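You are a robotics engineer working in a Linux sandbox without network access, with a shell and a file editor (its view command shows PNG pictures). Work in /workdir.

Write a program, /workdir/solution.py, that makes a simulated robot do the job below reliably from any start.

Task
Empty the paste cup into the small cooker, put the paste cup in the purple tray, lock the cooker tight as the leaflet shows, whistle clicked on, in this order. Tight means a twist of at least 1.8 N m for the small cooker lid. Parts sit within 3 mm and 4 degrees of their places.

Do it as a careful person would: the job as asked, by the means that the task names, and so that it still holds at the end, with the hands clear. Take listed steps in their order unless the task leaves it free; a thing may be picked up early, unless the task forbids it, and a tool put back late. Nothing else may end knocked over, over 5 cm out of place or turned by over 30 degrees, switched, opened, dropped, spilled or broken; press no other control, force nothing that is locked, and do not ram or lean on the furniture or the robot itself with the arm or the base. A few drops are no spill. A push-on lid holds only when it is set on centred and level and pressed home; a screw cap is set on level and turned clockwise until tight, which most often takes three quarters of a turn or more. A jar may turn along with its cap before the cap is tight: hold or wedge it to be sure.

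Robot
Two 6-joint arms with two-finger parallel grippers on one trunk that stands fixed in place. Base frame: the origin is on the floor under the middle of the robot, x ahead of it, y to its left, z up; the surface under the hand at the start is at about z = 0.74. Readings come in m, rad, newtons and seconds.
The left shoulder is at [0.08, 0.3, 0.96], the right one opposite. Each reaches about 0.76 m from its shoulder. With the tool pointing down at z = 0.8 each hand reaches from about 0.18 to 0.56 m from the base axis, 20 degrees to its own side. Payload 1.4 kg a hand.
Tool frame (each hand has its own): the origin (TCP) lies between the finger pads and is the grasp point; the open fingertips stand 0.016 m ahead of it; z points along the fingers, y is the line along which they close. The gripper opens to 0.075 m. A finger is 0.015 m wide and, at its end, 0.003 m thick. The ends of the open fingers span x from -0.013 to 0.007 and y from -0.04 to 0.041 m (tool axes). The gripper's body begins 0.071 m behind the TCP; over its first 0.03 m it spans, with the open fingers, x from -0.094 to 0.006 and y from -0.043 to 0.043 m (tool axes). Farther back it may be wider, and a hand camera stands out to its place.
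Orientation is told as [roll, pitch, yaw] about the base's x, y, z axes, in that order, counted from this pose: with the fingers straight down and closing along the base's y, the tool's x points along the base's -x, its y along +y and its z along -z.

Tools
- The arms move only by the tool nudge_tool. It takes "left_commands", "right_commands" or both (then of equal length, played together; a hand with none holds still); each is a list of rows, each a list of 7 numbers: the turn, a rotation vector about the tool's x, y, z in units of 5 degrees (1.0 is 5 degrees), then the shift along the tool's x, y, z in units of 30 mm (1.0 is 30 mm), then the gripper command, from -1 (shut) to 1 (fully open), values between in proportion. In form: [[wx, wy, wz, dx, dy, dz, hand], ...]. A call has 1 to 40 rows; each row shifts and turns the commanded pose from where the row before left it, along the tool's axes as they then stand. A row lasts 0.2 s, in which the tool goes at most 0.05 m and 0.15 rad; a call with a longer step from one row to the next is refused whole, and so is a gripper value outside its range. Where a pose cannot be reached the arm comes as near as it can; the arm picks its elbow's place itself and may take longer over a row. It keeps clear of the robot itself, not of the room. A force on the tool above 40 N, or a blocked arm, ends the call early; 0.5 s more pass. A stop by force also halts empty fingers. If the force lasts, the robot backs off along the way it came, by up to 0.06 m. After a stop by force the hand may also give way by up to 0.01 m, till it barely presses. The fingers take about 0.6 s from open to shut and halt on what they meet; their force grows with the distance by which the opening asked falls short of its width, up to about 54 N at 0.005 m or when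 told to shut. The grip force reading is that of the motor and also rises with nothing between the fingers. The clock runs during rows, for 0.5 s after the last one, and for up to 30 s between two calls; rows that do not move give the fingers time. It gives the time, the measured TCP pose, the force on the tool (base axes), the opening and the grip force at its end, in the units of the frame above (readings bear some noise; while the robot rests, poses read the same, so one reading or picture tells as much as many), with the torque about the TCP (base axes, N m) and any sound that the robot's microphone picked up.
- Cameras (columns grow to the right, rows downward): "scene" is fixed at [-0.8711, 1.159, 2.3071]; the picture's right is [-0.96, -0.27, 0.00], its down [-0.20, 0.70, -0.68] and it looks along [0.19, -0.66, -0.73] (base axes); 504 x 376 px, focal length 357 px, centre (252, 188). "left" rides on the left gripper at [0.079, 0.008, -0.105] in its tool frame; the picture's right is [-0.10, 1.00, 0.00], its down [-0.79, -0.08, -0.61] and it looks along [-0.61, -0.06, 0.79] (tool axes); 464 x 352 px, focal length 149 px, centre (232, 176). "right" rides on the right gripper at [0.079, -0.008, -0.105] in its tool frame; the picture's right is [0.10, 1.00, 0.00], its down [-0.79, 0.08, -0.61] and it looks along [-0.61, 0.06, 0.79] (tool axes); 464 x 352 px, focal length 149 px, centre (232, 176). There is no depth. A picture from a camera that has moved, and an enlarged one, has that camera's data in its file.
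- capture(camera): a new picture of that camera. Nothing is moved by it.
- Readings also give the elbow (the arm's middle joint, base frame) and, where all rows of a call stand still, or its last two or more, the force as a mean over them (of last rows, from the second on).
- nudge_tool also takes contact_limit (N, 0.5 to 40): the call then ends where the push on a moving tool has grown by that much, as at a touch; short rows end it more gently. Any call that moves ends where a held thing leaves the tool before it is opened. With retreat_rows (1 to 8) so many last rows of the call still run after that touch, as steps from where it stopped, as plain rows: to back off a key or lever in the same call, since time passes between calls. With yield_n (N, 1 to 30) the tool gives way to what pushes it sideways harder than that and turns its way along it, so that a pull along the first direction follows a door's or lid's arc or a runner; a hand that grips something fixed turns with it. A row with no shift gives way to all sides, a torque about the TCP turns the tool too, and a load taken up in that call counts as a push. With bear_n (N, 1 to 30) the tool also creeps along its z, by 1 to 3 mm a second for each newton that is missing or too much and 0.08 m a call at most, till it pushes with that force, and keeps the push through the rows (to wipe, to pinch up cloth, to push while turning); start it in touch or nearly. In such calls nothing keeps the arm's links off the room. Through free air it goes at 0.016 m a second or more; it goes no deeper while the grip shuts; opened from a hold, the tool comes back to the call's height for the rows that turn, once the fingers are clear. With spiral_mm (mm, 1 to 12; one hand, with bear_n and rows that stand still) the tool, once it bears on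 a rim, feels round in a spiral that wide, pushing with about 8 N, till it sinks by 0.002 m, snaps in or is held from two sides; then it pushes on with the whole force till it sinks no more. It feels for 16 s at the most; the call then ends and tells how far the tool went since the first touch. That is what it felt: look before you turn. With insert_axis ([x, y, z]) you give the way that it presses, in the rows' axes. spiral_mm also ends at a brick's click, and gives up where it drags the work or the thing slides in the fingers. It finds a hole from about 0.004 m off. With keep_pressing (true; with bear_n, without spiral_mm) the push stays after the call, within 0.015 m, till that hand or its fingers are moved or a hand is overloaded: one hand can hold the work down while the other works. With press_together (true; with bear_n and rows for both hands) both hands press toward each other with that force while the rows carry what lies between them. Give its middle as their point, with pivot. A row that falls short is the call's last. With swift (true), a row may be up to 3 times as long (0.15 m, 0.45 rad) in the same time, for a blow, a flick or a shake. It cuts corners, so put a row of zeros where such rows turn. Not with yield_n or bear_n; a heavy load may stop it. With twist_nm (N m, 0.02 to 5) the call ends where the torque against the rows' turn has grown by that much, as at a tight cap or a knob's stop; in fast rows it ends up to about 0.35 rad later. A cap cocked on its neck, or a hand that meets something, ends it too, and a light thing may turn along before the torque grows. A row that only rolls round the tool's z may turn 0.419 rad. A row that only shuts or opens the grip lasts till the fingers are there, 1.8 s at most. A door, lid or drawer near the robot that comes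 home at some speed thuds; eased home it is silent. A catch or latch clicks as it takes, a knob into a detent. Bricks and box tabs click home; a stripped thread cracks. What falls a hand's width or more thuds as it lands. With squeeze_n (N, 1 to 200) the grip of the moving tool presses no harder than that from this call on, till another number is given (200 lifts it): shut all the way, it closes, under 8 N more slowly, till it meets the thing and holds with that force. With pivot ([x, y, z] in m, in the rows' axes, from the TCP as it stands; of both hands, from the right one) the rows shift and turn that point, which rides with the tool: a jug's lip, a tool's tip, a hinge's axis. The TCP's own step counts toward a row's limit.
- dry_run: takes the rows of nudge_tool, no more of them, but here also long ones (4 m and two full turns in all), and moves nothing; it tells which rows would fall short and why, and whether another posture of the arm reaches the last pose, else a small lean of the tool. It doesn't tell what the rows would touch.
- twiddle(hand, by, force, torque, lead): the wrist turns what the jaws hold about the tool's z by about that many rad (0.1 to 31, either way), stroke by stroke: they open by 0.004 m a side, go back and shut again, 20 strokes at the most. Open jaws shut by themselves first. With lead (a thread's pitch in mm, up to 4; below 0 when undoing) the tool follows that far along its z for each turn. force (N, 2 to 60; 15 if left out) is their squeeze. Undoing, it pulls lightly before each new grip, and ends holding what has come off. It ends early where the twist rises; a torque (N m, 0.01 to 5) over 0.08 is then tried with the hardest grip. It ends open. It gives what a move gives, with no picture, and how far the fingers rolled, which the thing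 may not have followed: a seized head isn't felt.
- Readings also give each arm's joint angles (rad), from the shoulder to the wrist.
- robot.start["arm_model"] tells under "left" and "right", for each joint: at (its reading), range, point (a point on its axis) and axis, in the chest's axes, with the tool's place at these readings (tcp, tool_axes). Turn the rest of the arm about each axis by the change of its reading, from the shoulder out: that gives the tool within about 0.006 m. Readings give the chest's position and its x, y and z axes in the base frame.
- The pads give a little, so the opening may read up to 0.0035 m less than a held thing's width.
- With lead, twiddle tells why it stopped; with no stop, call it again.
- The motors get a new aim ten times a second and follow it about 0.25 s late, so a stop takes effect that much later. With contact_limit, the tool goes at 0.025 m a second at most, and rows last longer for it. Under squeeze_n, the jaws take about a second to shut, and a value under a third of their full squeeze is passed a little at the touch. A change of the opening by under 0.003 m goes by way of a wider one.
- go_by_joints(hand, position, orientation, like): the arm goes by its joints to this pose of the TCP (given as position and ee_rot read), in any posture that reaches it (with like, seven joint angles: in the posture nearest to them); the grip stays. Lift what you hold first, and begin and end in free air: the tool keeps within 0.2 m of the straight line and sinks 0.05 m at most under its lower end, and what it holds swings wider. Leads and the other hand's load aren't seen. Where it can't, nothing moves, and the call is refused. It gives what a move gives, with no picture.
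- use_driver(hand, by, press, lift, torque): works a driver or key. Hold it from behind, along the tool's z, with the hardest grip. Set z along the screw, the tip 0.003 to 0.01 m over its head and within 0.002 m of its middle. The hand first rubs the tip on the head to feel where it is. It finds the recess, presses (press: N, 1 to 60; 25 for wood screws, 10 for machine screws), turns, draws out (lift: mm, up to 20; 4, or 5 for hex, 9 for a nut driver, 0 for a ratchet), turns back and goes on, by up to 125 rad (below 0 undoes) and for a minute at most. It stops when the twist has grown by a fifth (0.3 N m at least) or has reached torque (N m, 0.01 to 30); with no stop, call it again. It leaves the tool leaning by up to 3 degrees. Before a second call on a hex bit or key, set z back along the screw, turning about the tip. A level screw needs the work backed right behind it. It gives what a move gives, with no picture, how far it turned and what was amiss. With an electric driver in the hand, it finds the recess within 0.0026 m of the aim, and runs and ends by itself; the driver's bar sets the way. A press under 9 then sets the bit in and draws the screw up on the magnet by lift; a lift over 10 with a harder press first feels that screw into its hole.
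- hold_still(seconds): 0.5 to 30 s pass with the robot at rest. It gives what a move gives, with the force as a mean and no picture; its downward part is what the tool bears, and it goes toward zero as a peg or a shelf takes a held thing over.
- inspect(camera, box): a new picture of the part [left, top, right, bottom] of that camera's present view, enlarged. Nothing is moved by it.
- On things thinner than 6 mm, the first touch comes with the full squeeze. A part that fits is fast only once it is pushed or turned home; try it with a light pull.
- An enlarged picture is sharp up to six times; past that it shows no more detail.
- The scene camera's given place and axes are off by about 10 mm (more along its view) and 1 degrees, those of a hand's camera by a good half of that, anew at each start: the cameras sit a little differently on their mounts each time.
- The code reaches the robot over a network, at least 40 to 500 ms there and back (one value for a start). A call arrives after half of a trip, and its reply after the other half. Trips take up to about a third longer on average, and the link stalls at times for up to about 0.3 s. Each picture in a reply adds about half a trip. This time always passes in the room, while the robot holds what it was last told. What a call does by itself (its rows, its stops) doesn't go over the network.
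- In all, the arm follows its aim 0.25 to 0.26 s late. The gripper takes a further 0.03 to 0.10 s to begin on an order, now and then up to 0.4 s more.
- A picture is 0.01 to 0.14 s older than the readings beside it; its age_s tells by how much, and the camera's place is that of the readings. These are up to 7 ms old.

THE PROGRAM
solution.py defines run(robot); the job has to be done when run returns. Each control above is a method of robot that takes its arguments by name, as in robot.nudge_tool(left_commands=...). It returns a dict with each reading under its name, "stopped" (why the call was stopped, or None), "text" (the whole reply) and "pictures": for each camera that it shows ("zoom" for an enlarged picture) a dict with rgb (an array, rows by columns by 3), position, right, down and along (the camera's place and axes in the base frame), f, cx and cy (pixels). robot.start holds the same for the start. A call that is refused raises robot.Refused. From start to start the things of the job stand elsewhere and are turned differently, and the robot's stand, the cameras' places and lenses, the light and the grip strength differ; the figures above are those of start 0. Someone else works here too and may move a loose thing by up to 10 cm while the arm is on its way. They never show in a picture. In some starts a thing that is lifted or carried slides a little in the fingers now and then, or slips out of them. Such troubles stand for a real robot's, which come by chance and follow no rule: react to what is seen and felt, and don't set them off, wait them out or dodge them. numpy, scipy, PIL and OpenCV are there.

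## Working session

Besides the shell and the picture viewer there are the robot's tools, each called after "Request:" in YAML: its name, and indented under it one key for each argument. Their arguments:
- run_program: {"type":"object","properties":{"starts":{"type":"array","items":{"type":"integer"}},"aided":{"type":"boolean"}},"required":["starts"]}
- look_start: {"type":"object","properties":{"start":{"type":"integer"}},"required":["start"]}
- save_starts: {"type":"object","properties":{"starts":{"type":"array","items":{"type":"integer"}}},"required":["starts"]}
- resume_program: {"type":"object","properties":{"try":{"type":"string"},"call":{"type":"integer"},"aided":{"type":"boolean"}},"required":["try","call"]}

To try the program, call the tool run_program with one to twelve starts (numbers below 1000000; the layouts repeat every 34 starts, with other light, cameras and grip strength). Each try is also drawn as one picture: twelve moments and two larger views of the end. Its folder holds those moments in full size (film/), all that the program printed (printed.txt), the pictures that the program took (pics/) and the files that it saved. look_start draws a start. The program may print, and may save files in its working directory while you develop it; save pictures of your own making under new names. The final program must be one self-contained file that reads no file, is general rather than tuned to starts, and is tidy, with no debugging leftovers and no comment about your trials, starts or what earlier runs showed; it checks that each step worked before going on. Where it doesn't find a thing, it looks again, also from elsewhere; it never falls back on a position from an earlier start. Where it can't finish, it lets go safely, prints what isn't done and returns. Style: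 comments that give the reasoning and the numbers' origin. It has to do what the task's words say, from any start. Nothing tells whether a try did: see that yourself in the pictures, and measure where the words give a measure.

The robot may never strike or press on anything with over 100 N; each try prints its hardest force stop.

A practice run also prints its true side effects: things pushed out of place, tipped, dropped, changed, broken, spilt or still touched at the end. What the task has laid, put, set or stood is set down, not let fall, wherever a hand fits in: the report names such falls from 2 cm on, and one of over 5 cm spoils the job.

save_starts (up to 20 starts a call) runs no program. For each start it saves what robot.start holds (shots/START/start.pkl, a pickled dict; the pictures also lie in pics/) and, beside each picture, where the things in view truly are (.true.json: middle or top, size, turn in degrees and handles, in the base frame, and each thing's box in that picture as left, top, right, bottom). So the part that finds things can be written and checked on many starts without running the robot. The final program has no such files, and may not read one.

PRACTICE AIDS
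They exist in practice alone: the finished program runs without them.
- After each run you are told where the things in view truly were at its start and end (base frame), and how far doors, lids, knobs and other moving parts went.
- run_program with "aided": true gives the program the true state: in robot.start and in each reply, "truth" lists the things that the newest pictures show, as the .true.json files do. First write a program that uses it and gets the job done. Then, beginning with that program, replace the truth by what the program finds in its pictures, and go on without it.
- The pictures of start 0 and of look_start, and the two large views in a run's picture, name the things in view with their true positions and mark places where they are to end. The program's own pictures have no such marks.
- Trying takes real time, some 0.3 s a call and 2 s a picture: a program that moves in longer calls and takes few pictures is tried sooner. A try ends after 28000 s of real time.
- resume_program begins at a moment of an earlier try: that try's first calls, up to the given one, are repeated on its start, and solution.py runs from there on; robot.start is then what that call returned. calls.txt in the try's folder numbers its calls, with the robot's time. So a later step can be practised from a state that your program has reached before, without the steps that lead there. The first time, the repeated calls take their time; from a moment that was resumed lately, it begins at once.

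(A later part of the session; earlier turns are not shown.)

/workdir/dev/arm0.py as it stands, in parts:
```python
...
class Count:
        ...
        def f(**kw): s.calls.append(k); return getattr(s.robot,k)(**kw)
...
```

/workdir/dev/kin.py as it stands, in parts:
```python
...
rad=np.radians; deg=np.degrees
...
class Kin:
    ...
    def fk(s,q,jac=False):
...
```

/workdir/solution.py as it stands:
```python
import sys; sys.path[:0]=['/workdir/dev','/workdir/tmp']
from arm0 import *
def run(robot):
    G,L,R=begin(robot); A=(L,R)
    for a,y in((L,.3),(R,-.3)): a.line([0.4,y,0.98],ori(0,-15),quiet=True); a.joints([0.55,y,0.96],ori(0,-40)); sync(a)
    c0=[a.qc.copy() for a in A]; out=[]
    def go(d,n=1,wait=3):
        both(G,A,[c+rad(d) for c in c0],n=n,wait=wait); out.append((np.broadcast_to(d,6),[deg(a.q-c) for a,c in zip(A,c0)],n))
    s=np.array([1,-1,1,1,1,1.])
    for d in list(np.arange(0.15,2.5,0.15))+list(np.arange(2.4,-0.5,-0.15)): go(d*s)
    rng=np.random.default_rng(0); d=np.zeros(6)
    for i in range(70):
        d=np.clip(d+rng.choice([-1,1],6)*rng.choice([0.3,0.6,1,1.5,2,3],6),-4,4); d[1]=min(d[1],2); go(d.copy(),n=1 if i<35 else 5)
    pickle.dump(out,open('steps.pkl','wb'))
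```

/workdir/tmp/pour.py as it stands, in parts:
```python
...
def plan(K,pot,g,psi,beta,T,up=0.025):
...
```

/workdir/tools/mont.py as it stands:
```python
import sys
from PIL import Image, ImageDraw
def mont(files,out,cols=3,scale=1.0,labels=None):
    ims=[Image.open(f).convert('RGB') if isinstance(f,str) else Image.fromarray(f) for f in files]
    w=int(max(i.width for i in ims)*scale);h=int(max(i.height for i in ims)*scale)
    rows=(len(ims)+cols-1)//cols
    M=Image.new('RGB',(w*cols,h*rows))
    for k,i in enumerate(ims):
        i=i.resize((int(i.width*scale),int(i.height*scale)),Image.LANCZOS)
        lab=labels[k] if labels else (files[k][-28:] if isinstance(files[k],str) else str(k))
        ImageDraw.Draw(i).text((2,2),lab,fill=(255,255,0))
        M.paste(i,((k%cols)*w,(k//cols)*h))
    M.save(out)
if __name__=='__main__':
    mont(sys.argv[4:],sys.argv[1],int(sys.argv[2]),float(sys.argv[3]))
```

View /workdir/tmp/m.png

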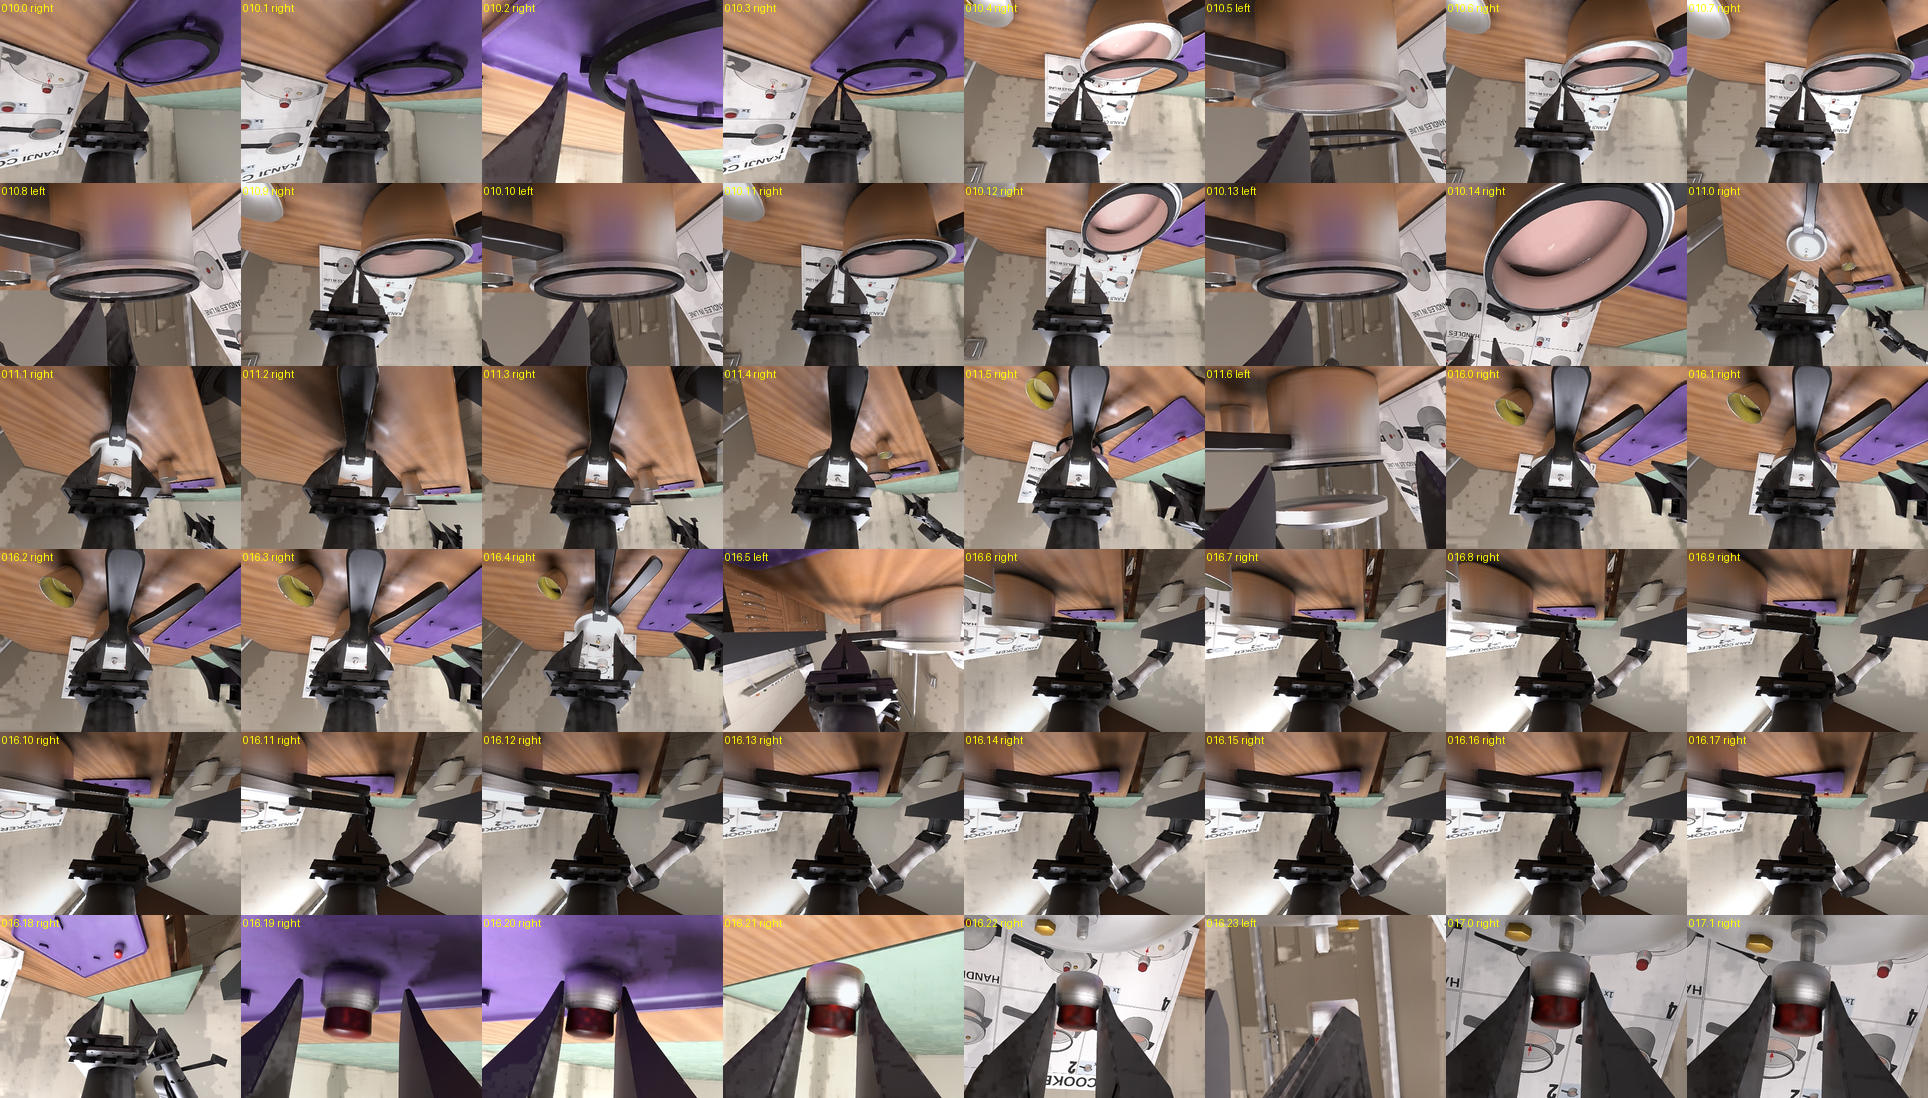

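```bash
mkdir -p /workdir/src && cd /workdir/src && cat > 00_head.py <<'EOF'
"""Load and lock a small pressure cooker with two arms and their hand cameras."""
import itertools

import cv2
import numpy as np
from scipy.spatial.transform import Rotation

TABLE = 0.74  # height of the table top, from the robot's description
DEG = np.pi / 180


class Trouble(Exception):
    """A step did not go as planned; the caller looks again and retries."""
EOF
cat > 10_geometry.py <<'EOF'
# ------------------------------------------------------------------ geometry
# Poses are 4 x 4 matrices; all helpers also take stacks of them.

def turn(axis, angle):
    """A rotation about the x (0), y (1) or z (2) axis."""
    angle = np.asarray(angle, float)
    pose = np.tile(np.eye(4), angle.shape + (1, 1))
    i, j = (axis + 1) % 3, (axis + 2) % 3
    pose[..., i, i] = pose[..., j, j] = np.cos(angle)
    pose[..., j, i] = np.sin(angle)
    pose[..., i, j] = -np.sin(angle)
    return pose


def vectors(*parts):
    return np.stack(np.broadcast_arrays(*parts), -1).astype(float)


def shift(x=0.0, y=0.0, z=0.0):
    offset = vectors(x, y, z)
    pose = np.tile(np.eye(4), offset.shape[:-1] + (1, 1))
    pose[..., :3, 3] = offset
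    return pose


def upright(x, y, z, yaw=0.0):
    return shift(x, y, z) @ turn(2, yaw)


def small_move(step):
    """The pose for a rotation vector and a shift, given as six numbers."""
    step = np.asarray(step, float)
    pose = shift(*np.moveaxis(step[..., 3:], -1, 0))
    pose[..., :3, :3] = Rotation.from_rotvec(step[..., :3]).as_matrix()
    return pose


def invert(pose):
    return np.linalg.inv(pose)


def difference(a, b):
    """Rotation vector and shift that lead from a to b, in a's axes."""
    step = invert(a) @ b
    return np.concatenate([Rotation.from_matrix(step[..., :3, :3]).as_rotvec(), step[..., :3, 3]], -1)


def place(pose, points):
    """Points given in the pose's frame, in its parent's frame."""
    return points @ np.swapaxes(pose[..., :3, :3], -1, -2) + pose[..., None, :3, 3]


def origin(pose):
    return pose[..., :3, 3]


def heading(pose):
    return np.arctan2(pose[..., 1, 0], pose[..., 0, 0])


def lean(pose):
    return np.arccos(np.clip(pose[..., 2, 2], -1, 1))


def length(vector):
    return np.linalg.norm(vector, axis=-1)


def wrap(angle):
    return (angle + np.pi) % (2 * np.pi) - np.pi


def screws(axes, points):
    """Columns (spin, velocity at the base origin) for unit turns about lines."""
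    return np.hstack([axes, np.cross(points, axes)]).T


DOWN = turn(1, np.pi)  # the tool's axes with the fingers straight down


def hand(x, y, z, yaw, tilt):
    """A tool pose whose fingers point `tilt` off straight down, toward `yaw`."""
    return upright(x, y, z, yaw) @ turn(1, -np.asarray(tilt)) @ DOWN
EOF
cat > 20_arm.py <<'EOF'
# ---------------------------------------------------------------------- arms

JOINTS = [0, 1, 3, 4, 5, 6]  # of the seven reported joints, the third is fixed
OPEN = 0.075
# How far a joint rests behind its command after a move (friction over stiffness), and its stiffness in
# N m per rad. Both come from the joints' step responses; the lag is refined while the arm works.
LAG = np.array([0.35, 1.2, 1.0, 0.9, 0.6, 0.7]) * DEG
STIFFNESS = np.array([80.0, 80.0, 80.0, 10.0, 10.0, 10.0])


class Arm:
    """Kinematics and command state of one arm.

    Joint angles are base, shoulder, elbow, wrist pitch, wrist yaw and roll. They are always the true
    ones: the motors' readings plus `offset`, which the cameras calibrate.
    """

    def __init__(self, start, name):
        self.name = name
        self.side = 1 if name == "left" else -1
        model, chest = start["arm_model"][name], np.array(start["chest position"])
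        point, axis = np.array(model["point"])[JOINTS] + chest, np.array(model["axis"])[JOINTS]
        tool = shift(*(chest + model["tcp"]))
        tool[:3, :3] = Rotation.from_matrix(np.transpose(model["tool_axes"])).as_matrix()
        wrist = point[5] + axis[5] * ((point[4] - point[5]) @ axis[5])  # where the last two axes cross
        self.base = np.r_[point[0, :2], point[1, 2]]
        self.links = length(np.diff([self.base, *point[1:4], wrist], axis=0))
        self.wrist_to_tool = (origin(tool) - wrist) @ tool[:3, :3]
        self.offset = np.zeros(6)
        # The model's readings and ranges, carried over to the angles used here.
        self.q = self.solve(tool)
        self.sign = np.sign((self.screws()[:3].T * axis).sum(1))
        self.zero = self.q - self.sign * np.array(model["at"])[JOINTS]
        self.limits = np.sort(self.zero + self.sign * np.array(model["range"])[JOINTS].T, axis=0)
        self.limits[0, 2] = 15 * DEG  # a straighter elbow has no reach left to correct with
        self.read(start)
        self.command = self.q.copy()
        self.opening = OPEN
        self.lag = np.array([-LAG, LAG])  # moving down, moving up
        self.load = np.zeros(4)  # weight in N and its centre in tool axes
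        self.travel = 0.0  # joint travel since the last calibration
        # The camera's nominal mount, from the robot's description.
        along = np.array([-0.610, -0.060 * self.side, 0.790])
        right = np.array([-0.060 * self.side, 0.610, 0.0])
        self.mount = shift(0.0792, 0.0079 * self.side, -0.1048)
        self.mount[:3, :3] = np.transpose([v / length(v) for v in (right, np.cross(along, right), along)])

    def read(self, reply):
        """Take the joints from the reported tool pose, which has finer digits than the joint readings."""
        pose = shift(*reply[self.name + "_position"])
        pose[:3, :3] = Rotation.from_euler("xyz", reply[self.name + "_ee_rot"]).as_matrix()
        self.q = self.solve(pose @ DOWN) + self.offset
        self.width = reply[self.name + "_width"]
        self.wrench = np.r_[reply[self.name + "_wrist_torque"],
                            reply.get(self.name + "_mean force", reply[self.name + "_contact_force"])]

    def chain(self, q):
        """The tool pose, and the places of base, shoulder, elbow, wrist pitch joint and wrist centre."""
        base, shoulder, elbow, pitch, yaw, roll = np.moveaxis(q, -1, 0)
        slope = vectors(0, shoulder, shoulder + elbow, shoulder + elbow + pitch + np.pi / 2)
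        out, drop = (np.cumsum(np.insert(self.links * f(slope), 0, 0, axis=-1), -1) for f in (np.cos, np.sin))
        points = self.base + vectors(out * np.cos(base)[..., None], out * np.sin(base)[..., None], -drop)
        tool = turn(2, base) @ turn(1, shoulder + elbow + pitch) @ turn(0, yaw) @ DOWN @ turn(2, roll)
        tool[..., :3, 3] = points[..., 4, :] + tool[..., :3, :3] @ self.wrist_to_tool
        return tool, points

    def tool(self, q=None):
        return self.chain(self.q if q is None else q)[0]

    def camera(self):
        return self.tool() @ self.mount

    def solve(self, tool):
        """Joint angles for tool poses, elbow up. A pose out of reach gives a straight elbow."""
        x, y, z = np.moveaxis(origin(tool) - tool[..., :3, :3] @ self.wrist_to_tool - self.base, -1, 0)
        base = np.arctan2(y, x)
        seen = turn(2, -base) @ tool
        slope, yaw = np.arctan2(-seen[..., 0, 2], -seen[..., 2, 2]), np.arcsin(np.clip(seen[..., 1, 2], -1, 1))
        roll = heading(DOWN @ turn(0, -yaw) @ turn(1, -slope) @ seen)
        first, upper, fore, last = self.links
        out, drop = np.hypot(x, y) - first + last * np.sin(slope), -z - last * np.cos(slope)
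        elbow = np.arccos(np.clip((out**2 + drop**2 - upper**2 - fore**2) / (2 * upper * fore), -1, 1))
        shoulder = np.arctan2(drop, out) - np.arctan2(fore * np.sin(elbow), upper + fore * np.cos(elbow))
        return vectors(base, shoulder, elbow, slope - shoulder - elbow, yaw, roll)

    def slack(self, q):
        """The angle by which a posture stays inside the joint ranges; negative if it does not."""
        q = q - self.offset
        return np.minimum(q - self.limits[0], self.limits[1] - q).min(-1)

    def screws(self, q=None):
        q = self.q if q is None else q
        tool, points = self.chain(q)
        link = turn(2, q[0]) @ turn(1, q[1:4].sum())
        axes = np.array([[0, 0, 1], link[:3, 1], link[:3, 1], link[:3, 1], link[:3, 0], tool[:3, 2]])
        return screws(axes, points[[0, 1, 2, 3, 4, 4]])

    def jacobian(self, q, point):
        """The velocity of a point on the tool (tool axes) for each joint."""
        twist, at = self.screws(q), place(self.tool(q), np.array([point]))[0]
        return twist[3:] + np.cross(twist[:3].T, at).T

    def deflection(self, q, force, point):
        """How far the command must lead the joints for a point on the tool to exert a force."""
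        return force @ self.jacobian(q, point) / STIFFNESS

    def sag(self, q):
        return self.deflection(q, np.array([0, 0, self.load[0]]), self.load[1:])

    def commands(self, path):
        """Commands that make the soft, sticky joints follow a path, and how each joint is driven at its end.

        A joint only moves once its command leads it by the friction lag, so the lead swings over to that
        lag as soon as the path asks for about 0.15 degrees in a new direction.
        """
        last, lead = self.q, self.command - (self.q - self.offset) - self.sag(self.q)
        commands, driven = [], np.zeros(6)
        for q in path:
            change, last = q - last, q
            lead = lead + 14 * change
            driven = np.where(abs(change) < 1e-9, driven, (lead >= self.lag[1]) * 1.0 - (lead <= self.lag[0]))
            lead = np.clip(lead, *self.lag)
            commands.append(np.clip(q - self.offset + lead + self.sag(q), *self.limits))
        return np.array(commands), driven

    def learn(self, driven):
        """After a move through free air, each driven joint shows its present lag."""
        lead = self.command - (self.q - self.offset) - self.sag(self.q)
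        for row, direction in enumerate((-1, 1)):
            miss = np.clip(lead - self.lag[row], -LAG, LAG) * (driven == direction)
            self.lag[row] += 0.35 * miss
            self.lag[1 - row] += 0.1 * miss


def paced(arm, path, pace):
    """Resample a joint path into rows that start and end gently; pace 1 is about 0.2 m a second."""
    tools = arm.tool(path)
    steps = difference(tools[:-1], tools[1:])
    cost = np.max([length(steps[:, :3]) / 0.11, length(steps[:, 3:]) / 0.036,
                   abs(np.diff(path, axis=0)).max(1) / 0.14], axis=0) + 1e-9
    way = np.r_[0, np.cumsum(cost)]
    count = int(way[-1] / pace) + 3
    speed = np.minimum(np.minimum(np.arange(count) + 1, count - np.arange(count)), 3)
    marks = np.cumsum(speed) / speed.sum() * way[-1]
    return np.transpose([np.interp(marks, way, joint) for joint in path.T])


class Motors:
    """Sends joint commands to the robot as rows and keeps the arms' readings up to date."""

    def __init__(self, robot):
        self.robot = robot
        self.arms = [Arm(robot.start, name) for name in ("left", "right")]
        self.heard = ""

    def take(self, reply):
        for arm in self.arms:
            before = arm.q
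            arm.read(reply)
            arm.travel += abs(arm.q - before).max()
        self.heard += " ".join(line for line in reply["text"].splitlines() if "heard" in line)

    def send(self, commands, rest=2):
        """Play {arm: joint commands} together, then rest for some rows."""
        count = max(map(len, commands.values())) + rest
        poses = {}
        for arm, goals in commands.items():
            goals = np.vstack([arm.command, *goals])
            poses[arm] = arm.tool(goals[np.minimum(np.arange(count + 1), len(goals) - 1)])
            arm.command = goals[-1]
        steps = {arm: difference(pose[:-1], pose[1:]) for arm, pose in poses.items()}
        # A row may turn 0.15 rad and go 0.05 m; longer ones are cut into equal parts.
        parts = np.max([np.maximum(length(s[:, :3]) / 0.145, length(s[:, 3:]) / 0.048) for s in steps.values()], 0)
        rows = {arm: [] for arm in steps}
        for arm, (index, n) in itertools.product(steps, enumerate(parts.astype(int) + 1)):
            spin, way = steps[arm][index, :3] / n, steps[arm][index, 3:] / n
            for part in range(n):
                along = Rotation.from_rotvec(-spin * part).apply(way)
                rows[arm].append(np.r_[spin / (5 * DEG), along / 0.03, 2 * arm.opening / OPEN - 1].tolist())
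        for first in range(0, len(rows[arm]), 40):
            reply = self.robot.nudge_tool(**{a.name + "_commands": r[first:first + 40] for a, r in rows.items()})
            self.take(reply)
            if reply["stopped"]:
                for arm in commands:
                    self.relax(arm)
                raise Trouble("the arm was stopped: " + reply["stopped"])

    def relax(self, arm):
        """Put the command back where the arm is; after a stop it is no longer known."""
        q = np.clip(arm.q - arm.offset, arm.limits[0] + DEG, arm.limits[1] - DEG)
        tool = arm.tool(q)
        self.take(self.robot.go_by_joints(
            hand=arm.name, position=origin(tool).tolist(),
            orientation=Rotation.from_matrix((tool @ DOWN)[:3, :3]).as_euler("xyz").tolist(),
            like=np.insert((q - arm.zero) * arm.sign, 2, 0).tolist()))
        arm.command = q

    def follow(self, paths, pace=1.0, touch=False):
        """Move along {arm: joint path}. With `touch` the arm may end in contact, which teaches nothing."""
        plans = {arm: arm.commands(paced(arm, np.vstack([arm.q, path]), pace)) for arm, path in paths.items()}
        self.send({arm: plan[0] for arm, plan in plans.items()})
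        if not touch:
            for arm, (_, driven) in plans.items():
                arm.learn(driven)

    def jaws(self, arm, opening):
        arm.opening = opening
        self.send({arm: [arm.command]}, rest=3)
EOF
cd /workdir; cat > tools/build.sh <<'EOF'
#!/bin/bash
# build.sh [harness]: joins src/ into lib.py; solution.py is that, plus a dev harness if one is named
cd /workdir; python3 - "$@" <<'P'
import glob,sys
t="\n\n\n".join(open(f).read().strip("\n") for f in sorted(glob.glob("src/*.py")))+"\n"
open("dev/lib.py","w").write(t)
if len(sys.argv)>1:
    open("solution.py","w").write(t+("" if sys.argv[1]=="final" else "".join("\n\n"+open(f).read() for f in sys.argv[1:])))
P
EOF
chmod +x tools/build.sh; tools/build.sh; python3 -c "
import sys,pickle; sys.path[:0]=['dev']
from lib import *
import kin
np.set_printoptions(precision=4,suppress=True,linewidth=200)
for s in(0,7,11):
  st=pickle.load(open(f'shots/{s}/start.pkl','rb'))
  for h in('left','right'):
    a=Arm(st,h); print(a.base,a.links,a.wrist_to_tool,a.q/DEG,a.sign); 
    if s==0: print(a.limits/DEG, a.zero/DEG); print(a.camera(), st['pictures'][h]['position'],st['pictures'][h]['right'],st['pictures'][h]['down'])
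    q=np.random.uniform(a.limits[0]*.6,a.limits[1]*.6,(5,6))*.3+a.q; print(abs(a.solve(a.tool(q))-q).max())
    K=kin.Kin(st,h); p,R=K.fk((q[0]-a.zero)*a.sign); print(p-origin(a.tool(q[0])), abs(R-a.tool(q[0])[:3,:3]).max())
"

```

```text
[0.06   0.3    0.9599] [0.02   0.264  0.2522 0.0739] [ 0.044  -0.      0.1663] [  0.3973 -63.4344  79.9052 -16.8622  -0.8069   0.6839] [-1.  1.  1.  1.  1. -1.]
[[-173.002  -177.9805   15.     -164.2442  -87.9964 -118.009 ]
 [ 147.9982   28.0196  161.2308   11.7559   88.0037  117.9911]] [ -0.002  -89.9805 -13.7694 -76.2441 -89.9966  -0.009 ]
[[ 0.103   0.7816  0.6152  0.3176]
 [ 0.9946 -0.0727 -0.0741  0.3103]
 [-0.0132  0.6195 -0.7849  0.9881]
 [ 0.      0.      0.      1.    ]] [0.3168 0.3094 0.988 ] [ 0.1015  0.9947 -0.0138] [ 0.7829 -0.0713  0.6181]
4.440892098500626e-16
[-0.  0.  0.] 1.588502712950024e-05
[ 0.06   -0.3     0.9599] [0.02   0.264  0.2522 0.0739] [0.044  0.     0.1663] [  0.1494 -63.5148  79.9711 -16.9671   0.5205  -0.5382] [ 1.  1.  1.  1. -1.  1.]
[[-148.0035 -178.0043   15.     -164.2501  -88.0041 -117.999 ]
 [ 172.9967   27.9958  161.2611   11.7499   87.9959  118.0012]] [ -0.0033 -90.0043 -13.7392 -76.2501  89.9961   0.0011]
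[[-0.1099  0.7798  0.6163  0.3178]
 [ 0.9939  0.0812  0.0745 -0.3078]
 [ 0.0081  0.6207 -0.784   0.9881]
 [ 0.      0.      0.      1.    ]] [ 0.3181 -0.3084  0.9881] [-0.1097  0.994   0.0074] [0.7811 0.0816 0.6191]
8.881784197001252e-16
[ 0.  0. -0.] 2.9738865209648357e-05
[0.0598 0.3    0.9601] [0.02   0.264  0.2522 0.0739] [ 0.044  -0.      0.1663] [ 41.0754 -62.8191  78.4794 -16.3995   0.4231  40.5604] [-1.  1.  1.  1.  1. -1.]
6.661338147750939e-16
[-0. -0.  0.] 7.652808377230091e-06
[ 0.0598 -0.3     0.9601] [0.02   0.264  0.2522 0.074 ] [ 0.044  -0.      0.1664] [  0.3187 -63.2888  79.8474 -16.8392   0.6899  -0.4835] [ 1.  1.  1.  1. -1.  1.]
6.661338147750939e-16
[-0.  0.  0.] 1.2508961473551433e-05
[0.0601 0.2999 0.9598] [0.02   0.264  0.2522 0.074 ] [0.044  0.0001 0.1663] [ 51.9209 -63.9283  80.053  -17.225    0.3678  51.2904] [-1.  1.  1.  1.  1. -1.]
6.661338147750939e-16
[ 0. -0.  0.] 6.488111927098472e-06
[ 0.0601 -0.3001  0.9598] [0.02   0.264  0.2522 0.0741] [0.044  0.0001 0.1662] [ -0.3825 -63.4358  79.7753 -16.7467  -0.5686  -0.6117] [ 1.  1.  1.  1. -1.  1.]
6.106226635438361e-16
[ 0. -0.  0.] 2.679522104490073e-05
```

```bash
cd /workdir; cat > dev/rec.py <<'EOF'
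# ---- dev harness
import pickle, time as _time
np.set_printoptions(precision=4, suppress=True, linewidth=200)
def say(*a):
    with open('say.txt', 'a') as f: print(*a, file=f)
class Rec:
    def __init__(s, robot):
        s.robot = robot; s.start = robot.start; s.Refused = robot.Refused; s.n = 0; s.log = []; s.last = robot.start; s.truth = {o['name']: o for o in robot.start.get('truth', [])}; s.fresh = []
    def __getattr__(s, k):
        def f(**kw):
            s.n += 1; r = getattr(s.robot, k)(**kw)
            if 'left_position' in r: s.last = r
            if r.get('truth'): s.truth.update({o['name']: o for o in r['truth']}); s.fresh = [o['name'] for o in r['truth']]
            if k in ('capture', 'inspect'):
                s.log.append(dict(n=s.n, h=kw['camera'], box=kw.get('box'), cam=list(r['pictures'].values())[0], r={a: b for a, b in s.last.items() if a not in ('pictures', 'text', 'truth')}, truth=dict(s.truth), fresh=s.fresh))
            return r
        return f
    def save(s): pickle.dump(dict(start={k: v for k, v in s.start.items() if k != 'pictures'}, log=s.log), open('log.pkl', 'wb'))
EOF
cat > dev/h_collect.py <<'EOF'
def run(robot):
    robot = Rec(robot); M = Motors(robot); L, R = M.arms
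    for a in M.arms: robot.inspect(camera=a.name, box=[116, 120, 348, 296])
    def go(goals):
        paths = {a: a.solve(t)[None] for a, t in goals.items()}
        for a, p in paths.items(): assert a.slack(p[0]) > 0, (a.name, p / DEG)
        paths = {a: np.linspace(a.q, p[0], 20) for a, p in paths.items()}
        M.follow(paths)
        for a, p in paths.items(): say(a.name, robot.last['time_s'], 'err', ((a.q - p[-1]) / DEG).round(2), 'lag', (a.lag / DEG).round(2).tolist())
    go({a: hand(.33, .3 * a.side, 1.08, 0, 20 * DEG) for a in M.arms})
    for a in M.arms: robot.capture(camera=a.name)
    go({L: hand(.35, .1, 1.05, 0, 18 * DEG), R: hand(.44, -.45, 1.0, -10 * DEG, 12 * DEG)})
    for a in M.arms: robot.capture(camera=a.name)
    go({L: hand(.44, .35, 1.0, 0, 12 * DEG), R: hand(.42, -.15, 1.02, 5 * DEG, 12 * DEG)})
    for a in M.arms: robot.capture(camera=a.name); robot.inspect(camera=a.name, box=[116, 0, 348, 176])
    r = robot.dry_run(left_commands=[[0, 0, 0, 0, -15, 0, 1]]); say({k: v for k, v in r.items() if k != 'pictures'})
    r = robot.dry_run(left_commands=[[0, 0, 0, 0, -2, 0, 1]]); say({k: v for k, v in r.items() if k != 'pictures'})
    r = robot.inspect(camera='left', box=[100, 20, 300, 100]); c = r['pictures']['zoom']; say(c['rgb'].shape, c['f'], c['cx'], c['cy'], r['text'])
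    robot.log.pop(); robot.save()
EOF
tools/build.sh dev/rec.py dev/h_collect.py
```

```text
(no output)
```

Request:
run_program:
  starts: [0,1,2,3,5,6,7,8,9,10,11,13]
  aided: true

```text
start 0: the program ran to its end; ended at 12 s after 16 calls; force stops 0; side effects: none; picture: runs/021_start0/film.png
truly, at the start (base frame, m): paste cup middle [0.437, -0.315, 0.776], turned -90.0 degrees; small cooker middle [0.509, -0.157, 0.794], turned 150.0 degrees; kanji tray top [0.491, 0.119, 0.744], turned -93.0 degrees; gasket middle [0.546, 0.115, 0.757], turned -93.0 degrees; small cooker lid middle [0.468, -0.527, 0.765], turned -145.0 degrees; red-topped whistle middle [0.41, 0.184, 0.759], turned 87.0 degrees; purple tray middle [0.491, 0.119, 0.747], turned -93.0 degrees; leaflet middle [0.787, -0.185, 0.873], turned -90.0 degrees
truly, at the end (base frame, m): paste cup middle [0.437, -0.315, 0.776], turned -90.0 degrees; small cooker middle [0.509, -0.157, 0.794], turned 150.0 degrees; kanji tray top [0.491, 0.119, 0.744], turned -93.0 degrees; gasket middle [0.546, 0.115, 0.757], turned -93.0 degrees; small cooker lid middle [0.468, -0.527, 0.765], turned -145.0 degrees; red-topped whistle middle [0.41, 0.184, 0.759], turned 87.0 degrees; purple tray middle [0.491, 0.119, 0.747], turned -93.0 degrees; leaflet middle [0.787, -0.185, 0.873], turned -90.0 degrees

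start 1: the program ran to its end; ended at 16 s after 16 calls; force stops 0; side effects: none; picture: runs/021_start1/film.png
truly, at the start (base frame, m): paste cup middle [0.46, -0.208, 0.776], turned -113.0 degrees; small cooker middle [0.488, -0.067, 0.794], turned 1.0 degrees; kanji tray top [0.471, 0.299, 0.744], turned 178.0 degrees; gasket middle [0.469, 0.244, 0.757], turned 178.0 degrees; small cooker lid middle [0.519, -0.365, 0.765], turned -178.0 degrees; red-topped whistle middle [0.533, 0.382, 0.759], turned -2.0 degrees; purple tray middle [0.471, 0.299, 0.747], turned 178.0 degrees; leaflet middle [0.787, -0.085, 0.873], turned -90.0 degrees
truly, at the end (base frame, m): paste cup middle [0.46, -0.208, 0.776], turned -113.0 degrees; small cooker middle [0.488, -0.067, 0.794], turned 1.0 degrees; kanji tray top [0.471, 0.299, 0.744], turned 178.0 degrees; gasket middle [0.469, 0.244, 0.757], turned 178.0 degrees; small cooker lid middle [0.519, -0.365, 0.765], turned -178.0 degrees; red-topped whistle middle [0.533, 0.382, 0.759], turned -2.0 degrees; purple tray middle [0.471, 0.299, 0.747], turned 178.0 degrees; leaflet middle [0.787, -0.085, 0.873], turned -90.0 degrees

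start 2: the program ran to its end; ended at 18 s after 16 calls; force stops 0; side effects: none; picture: runs/021_start2/film.png
truly, at the start (base frame, m): paste cup middle [0.444, -0.33, 0.776], turned -97.0 degrees; small cooker middle [0.509, -0.157, 0.794], turned 150.0 degrees; kanji tray top [0.479, 0.125, 0.744], turned 89.0 degrees; gasket middle [0.424, 0.126, 0.757], turned 89.0 degrees; small cooker lid middle [0.52, -0.529, 0.765], turned -172.0 degrees; red-topped whistle middle [0.563, 0.064, 0.759], turned -91.0 degrees; purple tray middle [0.479, 0.125, 0.747], turned 89.0 degrees; leaflet middle [0.787, -0.185, 0.873], turned -90.0 degrees
truly, at the end (base frame, m): paste cup middle [0.444, -0.33, 0.776], turned -97.0 degrees; small cooker middle [0.509, -0.157, 0.794], turned 150.0 degrees; kanji tray top [0.479, 0.125, 0.744], turned 89.0 degrees; gasket middle [0.424, 0.126, 0.757], turned 89.0 degrees; small cooker lid middle [0.52, -0.529, 0.765], turned -172.0 degrees; red-topped whistle middle [0.563, 0.064, 0.759], turned -91.0 degrees; purple tray middle [0.479, 0.125, 0.747], turned 89.0 degrees; leaflet middle [0.787, -0.185, 0.873], turned -90.0 degrees

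start 3: the program ran to its end; ended at 11 s after 16 calls; force stops 0; side effects: none; picture: runs/021_start3/film.png
truly, at the start (base frame, m): paste cup middle [0.408, -0.316, 0.776], turned -90.0 degrees; small cooker middle [0.45, -0.155, 0.794], turned 152.0 degrees; kanji tray top [0.503, 0.22, 0.744], turned -176.0 degrees; gasket middle [0.507, 0.165, 0.757], turned -176.0 degrees; small cooker lid middle [0.434, -0.514, 0.765], turned -26.0 degrees; red-topped whistle middle [0.557, 0.308, 0.759], turned 4.0 degrees; purple tray middle [0.503, 0.22, 0.747], turned -176.0 degrees; leaflet middle [0.737, -0.185, 0.873], turned -90.0 degrees
truly, at the end (base frame, m): paste cup middle [0.408, -0.316, 0.776], turned -90.0 degrees; small cooker middle [0.45, -0.155, 0.794], turned 152.0 degrees; kanji tray top [0.503, 0.22, 0.744], turned -176.0 degrees; gasket middle [0.507, 0.165, 0.757], turned -176.0 degrees; small cooker lid middle [0.434, -0.514, 0.765], turned -26.0 degrees; red-topped whistle middle [0.557, 0.308, 0.759], turned 4.0 degrees; purple tray middle [0.503, 0.22, 0.747], turned -176.0 degrees; leaflet middle [0.737, -0.185, 0.873], turned -90.0 degrees

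start 5: the program ran to its end; ended at 10 s after 16 calls; force stops 0; side effects: none; picture: runs/021_start5/film.png
truly, at the start (base frame, m): paste cup middle [0.458, -0.315, 0.776], turned -94.0 degrees; small cooker middle [0.464, -0.131, 0.794], turned 179.0 degrees; kanji tray top [0.533, 0.192, 0.744], turned -173.0 degrees; gasket middle [0.54, 0.138, 0.757], turned -173.0 degrees; small cooker lid middle [0.482, -0.557, 0.765], turned 127.0 degrees; red-topped whistle middle [0.582, 0.284, 0.759], turned 7.0 degrees; purple tray middle [0.533, 0.192, 0.747], turned -173.0 degrees; leaflet middle [0.788, -0.211, 0.873], turned -88.0 degrees
truly, at the end (base frame, m): paste cup middle [0.458, -0.315, 0.776], turned -94.0 degrees; small cooker middle [0.464, -0.131, 0.794], turned 179.0 degrees; kanji tray top [0.533, 0.192, 0.744], turned -173.0 degrees; gasket middle [0.54, 0.138, 0.757], turned -173.0 degrees; small cooker lid middle [0.482, -0.557, 0.765], turned 127.0 degrees; red-topped whistle middle [0.582, 0.284, 0.759], turned 7.0 degrees; purple tray middle [0.533, 0.192, 0.747], turned -173.0 degrees; leaflet middle [0.788, -0.211, 0.873], turned -88.0 degrees

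start 6: the program ran to its end; ended at 10 s after 16 calls; force stops 0; side effects: none; picture: runs/021_start6/film.png
truly, at the start (base frame, m): paste cup middle [0.361, -0.23, 0.776], turned -79.0 degrees; small cooker middle [0.409, -0.057, 0.794], turned 150.0 degrees; kanji tray top [0.46, 0.363, 0.744], turned 99.0 degrees; gasket middle [0.405, 0.354, 0.757], turned 99.0 degrees; small cooker lid middle [0.456, -0.487, 0.765], turned -8.0 degrees; red-topped whistle middle [0.553, 0.317, 0.759], turned -81.0 degrees; purple tray middle [0.46, 0.363, 0.747], turned 99.0 degrees; leaflet middle [0.687, -0.085, 0.873], turned -90.0 degrees
truly, at the end (base frame, m): paste cup middle [0.361, -0.23, 0.776], turned -79.0 degrees; small cooker middle [0.409, -0.057, 0.794], turned 150.0 degrees; kanji tray top [0.46, 0.363, 0.744], turned 99.0 degrees; gasket middle [0.405, 0.354, 0.757], turned 99.0 degrees; small cooker lid middle [0.456, -0.487, 0.765], turned -8.0 degrees; red-topped whistle middle [0.553, 0.317, 0.759], turned -81.0 degrees; purple tray middle [0.46, 0.363, 0.747], turned 99.0 degrees; leaflet middle [0.687, -0.085, 0.873], turned -90.0 degrees

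start 7: the program ran to its end; ended at 14 s after 16 calls; force stops 0; side effects: none; picture: runs/021_start7/film.png
truly, at the start (base frame, m): paste cup middle [0.443, -0.171, 0.776], turned -85.0 degrees; small cooker middle [0.503, -0.011, 0.794], turned 153.0 degrees; gasket middle [0.483, 0.397, 0.757], turned 101.0 degrees; small cooker lid middle [0.501, -0.331, 0.765], turned 176.0 degrees; red-topped whistle middle [0.632, 0.365, 0.759], turned -79.0 degrees; purple tray middle [0.537, 0.408, 0.747], turned 101.0 degrees
truly, at the end (base frame, m): paste cup middle [0.443, -0.171, 0.776], turned -85.0 degrees; small cooker middle [0.503, -0.011, 0.794], turned 153.0 degrees; kanji tray top [0.537, 0.408, 0.744], turned 101.0 degrees; gasket middle [0.483, 0.397, 0.757], turned 101.0 degrees; small cooker lid middle [0.501, -0.331, 0.765], turned 176.0 degrees; red-topped whistle middle [0.632, 0.365, 0.759], turned -79.0 degrees; purple tray middle [0.537, 0.408, 0.747], turned 101.0 degrees; leaflet middle [0.787, -0.035, 0.873], turned -90.0 degrees

start 8: the program ran to its end; ended at 12 s after 16 calls; force stops 0; side effects: none; picture: runs/021_start8/film.png
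truly, at the start (base frame, m): paste cup middle [0.419, -0.271, 0.776], turned 165.0 degrees; small cooker middle [0.405, -0.082, 0.794], turned -169.0 degrees; kanji tray top [0.43, 0.248, 0.744], turned -157.0 degrees; gasket middle [0.451, 0.198, 0.757], turned -157.0 degrees; small cooker lid middle [0.441, -0.5, 0.765], turned 33.0 degrees; red-topped whistle middle [0.453, 0.35, 0.759], turned 23.0 degrees; purple tray middle [0.43, 0.248, 0.747], turned -157.0 degrees; leaflet middle [0.723, -0.112, 0.873], turned -88.0 degrees
truly, at the end (base frame, m): paste cup middle [0.419, -0.271, 0.776], turned 165.0 degrees; small cooker middle [0.405, -0.082, 0.794], turned -169.0 degrees; kanji tray top [0.43, 0.248, 0.744], turned -157.0 degrees; gasket middle [0.451, 0.198, 0.757], turned -157.0 degrees; small cooker lid middle [0.441, -0.5, 0.765], turned 33.0 degrees; red-topped whistle middle [0.453, 0.35, 0.759], turned 23.0 degrees; purple tray middle [0.43, 0.248, 0.747], turned -157.0 degrees; leaflet middle [0.723, -0.112, 0.873], turned -88.0 degrees

start 9: the program ran to its end; ended at 10 s after 16 calls; force stops 0; side effects: none; picture: runs/021_start9/film.png
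truly, at the start (base frame, m): paste cup middle [0.437, -0.315, 0.776], turned -90.0 degrees; small cooker middle [0.509, -0.157, 0.794], turned 150.0 degrees; kanji tray top [0.565, 0.213, 0.744], turned -109.0 degrees; gasket middle [0.617, 0.195, 0.757], turned -109.0 degrees; small cooker lid middle [0.515, -0.448, 0.765], turned 180.0 degrees; red-topped whistle middle [0.503, 0.297, 0.759], turned 71.0 degrees; purple tray middle [0.565, 0.213, 0.747], turned -109.0 degrees; leaflet middle [0.787, -0.185, 0.873], turned -90.0 degrees
truly, at the end (base frame, m): paste cup middle [0.437, -0.315, 0.776], turned -90.0 degrees; small cooker middle [0.509, -0.157, 0.794], turned 150.0 degrees; kanji tray top [0.565, 0.213, 0.744], turned -109.0 degrees; gasket middle [0.617, 0.195, 0.757], turned -109.0 degrees; small cooker lid middle [0.515, -0.448, 0.765], turned 180.0 degrees; red-topped whistle middle [0.503, 0.297, 0.759], turned 71.0 degrees; purple tray middle [0.565, 0.213, 0.747], turned -109.0 degrees; leaflet middle [0.787, -0.185, 0.873], turned -90.0 degrees

start 10: the program ran to its end; ended at 10 s after 16 calls; force stops 0; side effects: none; picture: runs/021_start10/film.png
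truly, at the start (base frame, m): paste cup middle [0.395, -0.183, 0.776], turned -85.0 degrees; small cooker middle [0.459, -0.007, 0.794], turned 150.0 degrees; kanji tray top [0.452, 0.349, 0.744], turned -171.0 degrees; gasket middle [0.461, 0.295, 0.757], turned -171.0 degrees; small cooker lid middle [0.527, -0.431, 0.765], turned 18.0 degrees; red-topped whistle middle [0.498, 0.442, 0.759], turned 9.0 degrees; purple tray middle [0.452, 0.349, 0.747], turned -171.0 degrees; leaflet middle [0.737, -0.035, 0.873], turned -90.0 degrees
truly, at the end (base frame, m): paste cup middle [0.395, -0.183, 0.776], turned -85.0 degrees; small cooker middle [0.459, -0.007, 0.794], turned 150.0 degrees; kanji tray top [0.452, 0.349, 0.744], turned -171.0 degrees; gasket middle [0.461, 0.295, 0.757], turned -171.0 degrees; small cooker lid middle [0.527, -0.431, 0.765], turned 18.0 degrees; red-topped whistle middle [0.498, 0.442, 0.759], turned 9.0 degrees; purple tray middle [0.452, 0.349, 0.747], turned -171.0 degrees; leaflet middle [0.737, -0.035, 0.873], turned -90.0 degrees

start 11: the program ran to its end; ended at 12 s after 16 calls; force stops 0; side effects: none; picture: runs/021_start11/film.png
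truly, at the start (base frame, m): paste cup middle [0.268, -0.098, 0.776], turned -88.0 degrees; small cooker middle [0.369, 0.065, 0.794], turned -174.0 degrees; kanji tray top [0.416, 0.439, 0.744], turned -92.0 degrees; gasket middle [0.471, 0.438, 0.757], turned -92.0 degrees; small cooker lid middle [0.398, -0.32, 0.765], turned -82.0 degrees; red-topped whistle middle [0.332, 0.502, 0.759], turned 88.0 degrees; purple tray middle [0.416, 0.439, 0.747], turned -92.0 degrees; leaflet middle [0.671, 0.003, 0.873], turned -90.0 degrees
truly, at the end (base frame, m): paste cup middle [0.268, -0.098, 0.776], turned -88.0 degrees; small cooker middle [0.369, 0.065, 0.794], turned -174.0 degrees; kanji tray top [0.416, 0.439, 0.744], turned -92.0 degrees; gasket middle [0.471, 0.438, 0.757], turned -92.0 degrees; small cooker lid middle [0.398, -0.32, 0.765], turned -82.0 degrees; purple tray middle [0.416, 0.439, 0.747], turned -92.0 degrees; leaflet middle [0.671, 0.003, 0.873], turned -90.0 degrees

start 13: the program ran to its end; ended at 19 s after 16 calls; force stops 0; side effects: none; picture: runs/021_start13/film.png
truly, at the start (base frame, m): paste cup middle [0.437, -0.265, 0.776], turned -90.0 degrees; small cooker middle [0.509, -0.107, 0.794], turned 150.0 degrees; kanji tray top [0.542, 0.276, 0.744], turned 102.0 degrees; gasket middle [0.488, 0.265, 0.757], turned 102.0 degrees; small cooker lid middle [0.505, -0.479, 0.765], turned -84.0 degrees; red-topped whistle middle [0.638, 0.235, 0.759], turned -78.0 degrees; purple tray middle [0.542, 0.276, 0.747], turned 102.0 degrees; leaflet middle [0.787, -0.135, 0.873], turned -90.0 degrees
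truly, at the end (base frame, m): paste cup middle [0.437, -0.265, 0.776], turned -90.0 degrees; small cooker middle [0.509, -0.107, 0.794], turned 150.0 degrees; kanji tray top [0.542, 0.276, 0.744], turned 102.0 degrees; gasket middle [0.488, 0.265, 0.757], turned 102.0 degrees; small cooker lid middle [0.505, -0.479, 0.765], turned -84.0 degrees; red-topped whistle middle [0.638, 0.235, 0.759], turned -78.0 degrees; purple tray middle [0.542, 0.276, 0.747], turned 102.0 degrees; leaflet middle [0.787, -0.135, 0.873], turned -90.0 degrees
```

```bash
cd /workdir; cut -c1-400 runs/021_start0/say.txt; grep -h err runs/021_start{5,11}/say.txt | cut -c1-200; python3 -c "
import pickle,sys
sys.path[:0]=['dev','tools']
from mont import mont
ims=[];lab=[]
for s in(1,6,11,13):
  L=pickle.load(open(f'runs/021_start{s}/log.pkl','rb'))['log']
  for i in(2,3,4,5):
    ims.append(L[i]['cam']['rgb'][:200]);lab.append(f'{s}.{i}')
  for i in(6,7,8,9):
    ims.append(L[i]['cam']['rgb'][:200]);lab.append(f'{s}.{i}')
mont(ims,'tmp/m.png',4,1,lab)
"
```

```text
left 3.2 err [-0.09 -0.04 -0.33  0.49 -0.05 -0.35] lag [[-0.32, -1.19, -0.88, -0.95, -0.6, -0.58], [0.36, 1.2, 1.03, 0.73, 0.62, 0.73]]
right 3.2 err [ 0.14 -0.26 -0.34  0.09 -0.26  0.4 ] lag [[-0.4, -1.11, -0.88, -0.91, -0.51, -0.74], [0.34, 1.23, 1.03, 0.87, 0.63, 0.56]]
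left 6.4 err [ 0.19  0.19  0.42 -0.69 -0.12  0.09] lag [[-0.39, -1.21, -1.03, -0.71, -0.58, -0.61], [0.34, 1.14, 0.99, 0.8, 0.66, 0.73]]
right 6.4 err [ 0.06 -0.33  0.83 -0.4   0.13 -0.14] lag [[-0.42, -1.08, -1.17, -0.77, -0.52, -0.69], [0.33, 1.34, 0.95, 0.91, 0.58, 0.57]]
left 10.2 err [-0.03 -0.14  0.44 -0.43  0.33  0.25] lag [[-0.38, -1.19, -1.18, -0.56, -0.7, -0.63], [0.35, 1.18, 0.95, 0.84, 0.62, 0.64]]
right 10.2 err [-0.16  0.17  0.2   0.41  0.27 -0.1 ] lag [[-0.4, -1.14, -1.19, -0.81, -0.61, -0.68], [0.39, 1.32, 0.88, 0.76, 0.56, 0.61]]
{'stopped': None, 'text': 'left hand would fall short: row 1 (row 1: joint 4 at its end (1 is at the shoulder); short by 0.161 m and 0.0 rad; no clear posture reaches the last pose from here; it does with the tool turned by [-0.367, -0.367, -0.087] rad about the base axes)', 'left hand would fall short': 'row 1 (row 1: joint 4 at its end (1 is at the shoulder); short by 0.161 m and 0.0 rad; no cle
{'stopped': None, 'text': 'every row is in reach', 'every row is in reach': '', 'truth': [{'name': 'paste cup', 'centre': [0.437, -0.315, 0.776], 'size': [0.056, 0.056, 0.072], 'yaw': -90.0, 'tilt': 0, 'foot_top_z': [0.74, 0.812]}, {'name': 'small cooker', 'centre': [0.509, -0.157, 0.794], 'size': [0.32, 0.169, 0.108], 'yaw': 150.0, 'tilt': 0, 'foot_top_z': [0.74, 0.848]}, {'name': 'kanji tray', '
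(352, 464, 3) 344.6 306.2 408.3 2.32 times; it has an f, cx and cy of its own
left 2.9 err [ 0.02 -0.15 -0.43  0.7   0.11  0.01] lag [[-0.36, -1.15, -0.85, -0.97, -0.61, -0.71], [0.35, 1.22, 1.04, 0.66, 0.56, 0.7]]
right 2.9 err [ 0.28 -0.36  0.24  0.29 -0.08  0.53] lag [[-0.38, -1.07, -1.09, -0.93, -0.57, -0.75], [0.25, 1.24, 0.98, 0.8, 0.61, 0.51]]
left 5.7 err [-0.01  0.37  0.34 -0.74 -0.16  0.11] lag [[-0.35, -1.18, -0.97, -0.71, -0.59, -0.74], [0.35, 1.09, 1.01, 0.73, 0.62, 0.69]]
right 5.7 err [-0.11  0.09  0.1  -1.53 -0.1  -0.14] lag [[-0.34, -1.08, -1.12, -0.61, -0.56, -0.71], [0.26, 1.2, 0.97, 0.89, 0.64, 0.53]]
left 9.1 err [ 0.11 -0.32  0.97 -0.84 -0.11 -0.12] lag [[-0.36, -1.15, -1.31, -0.42, -0.55, -0.73], [0.31, 1.2, 0.91, 0.81, 0.63, 0.73]]
right 9.1 err [ 0.02  0.61 -0.01  0.5   0.21  0.1 ] lag [[-0.34, -1.29, -1.12, -0.66, -0.64, -0.72], [0.25, 1.14, 0.97, 0.71, 0.62, 0.49]]
left 4.0 err [ 0.03 -0.45  0.16  0.18 -1.04 -0.14] lag [[-0.36, -1.04, -1.06, -0.92, -0.39, -0.65], [0.35, 1.25, 0.98, 0.84, 0.66, 0.71]]
right 4.0 err [ 0.02 -0.51  0.31 -0.08  0.16  0.02] lag [[-0.35, -1.02, -1.11, -0.89, -0.62, -0.7], [0.34, 1.25, 0.97, 0.93, 0.54, 0.69]]
left 7.0 err [ 0.17  0.52 -0.04  0.14 -0.13  0.05] lag [[-0.42, -1.09, -1.04, -0.93, -0.38, -0.67], [0.33, 1.06, 0.99, 0.79, 0.71, 0.71]]
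right 7.0 err [-0.08  0.27 -0.19 -1.64 -0.06 -0.09] lag [[-0.33, -1.05, -1.04, -0.58, -0.61, -0.67], [0.35, 1.16, 0.99, 1.02, 0.57, 0.7]]
left 10.5 err [-0.04 -0.05 -0.12 -0.19  0.33  0.12] lag [[-0.41, -1.09, -1.0, -0.86, -0.49, -0.68], [0.35, 1.08, 1.0, 0.81, 0.67, 0.67]]
right 10.5 err [-0.03  0.75 -0.08  0.67  0.05  0.34] lag [[-0.32, -1.31, -1.03, -0.64, -0.63, -0.7], [0.36, 1.08, 1.02, 0.79, 0.56, 0.58]]
```

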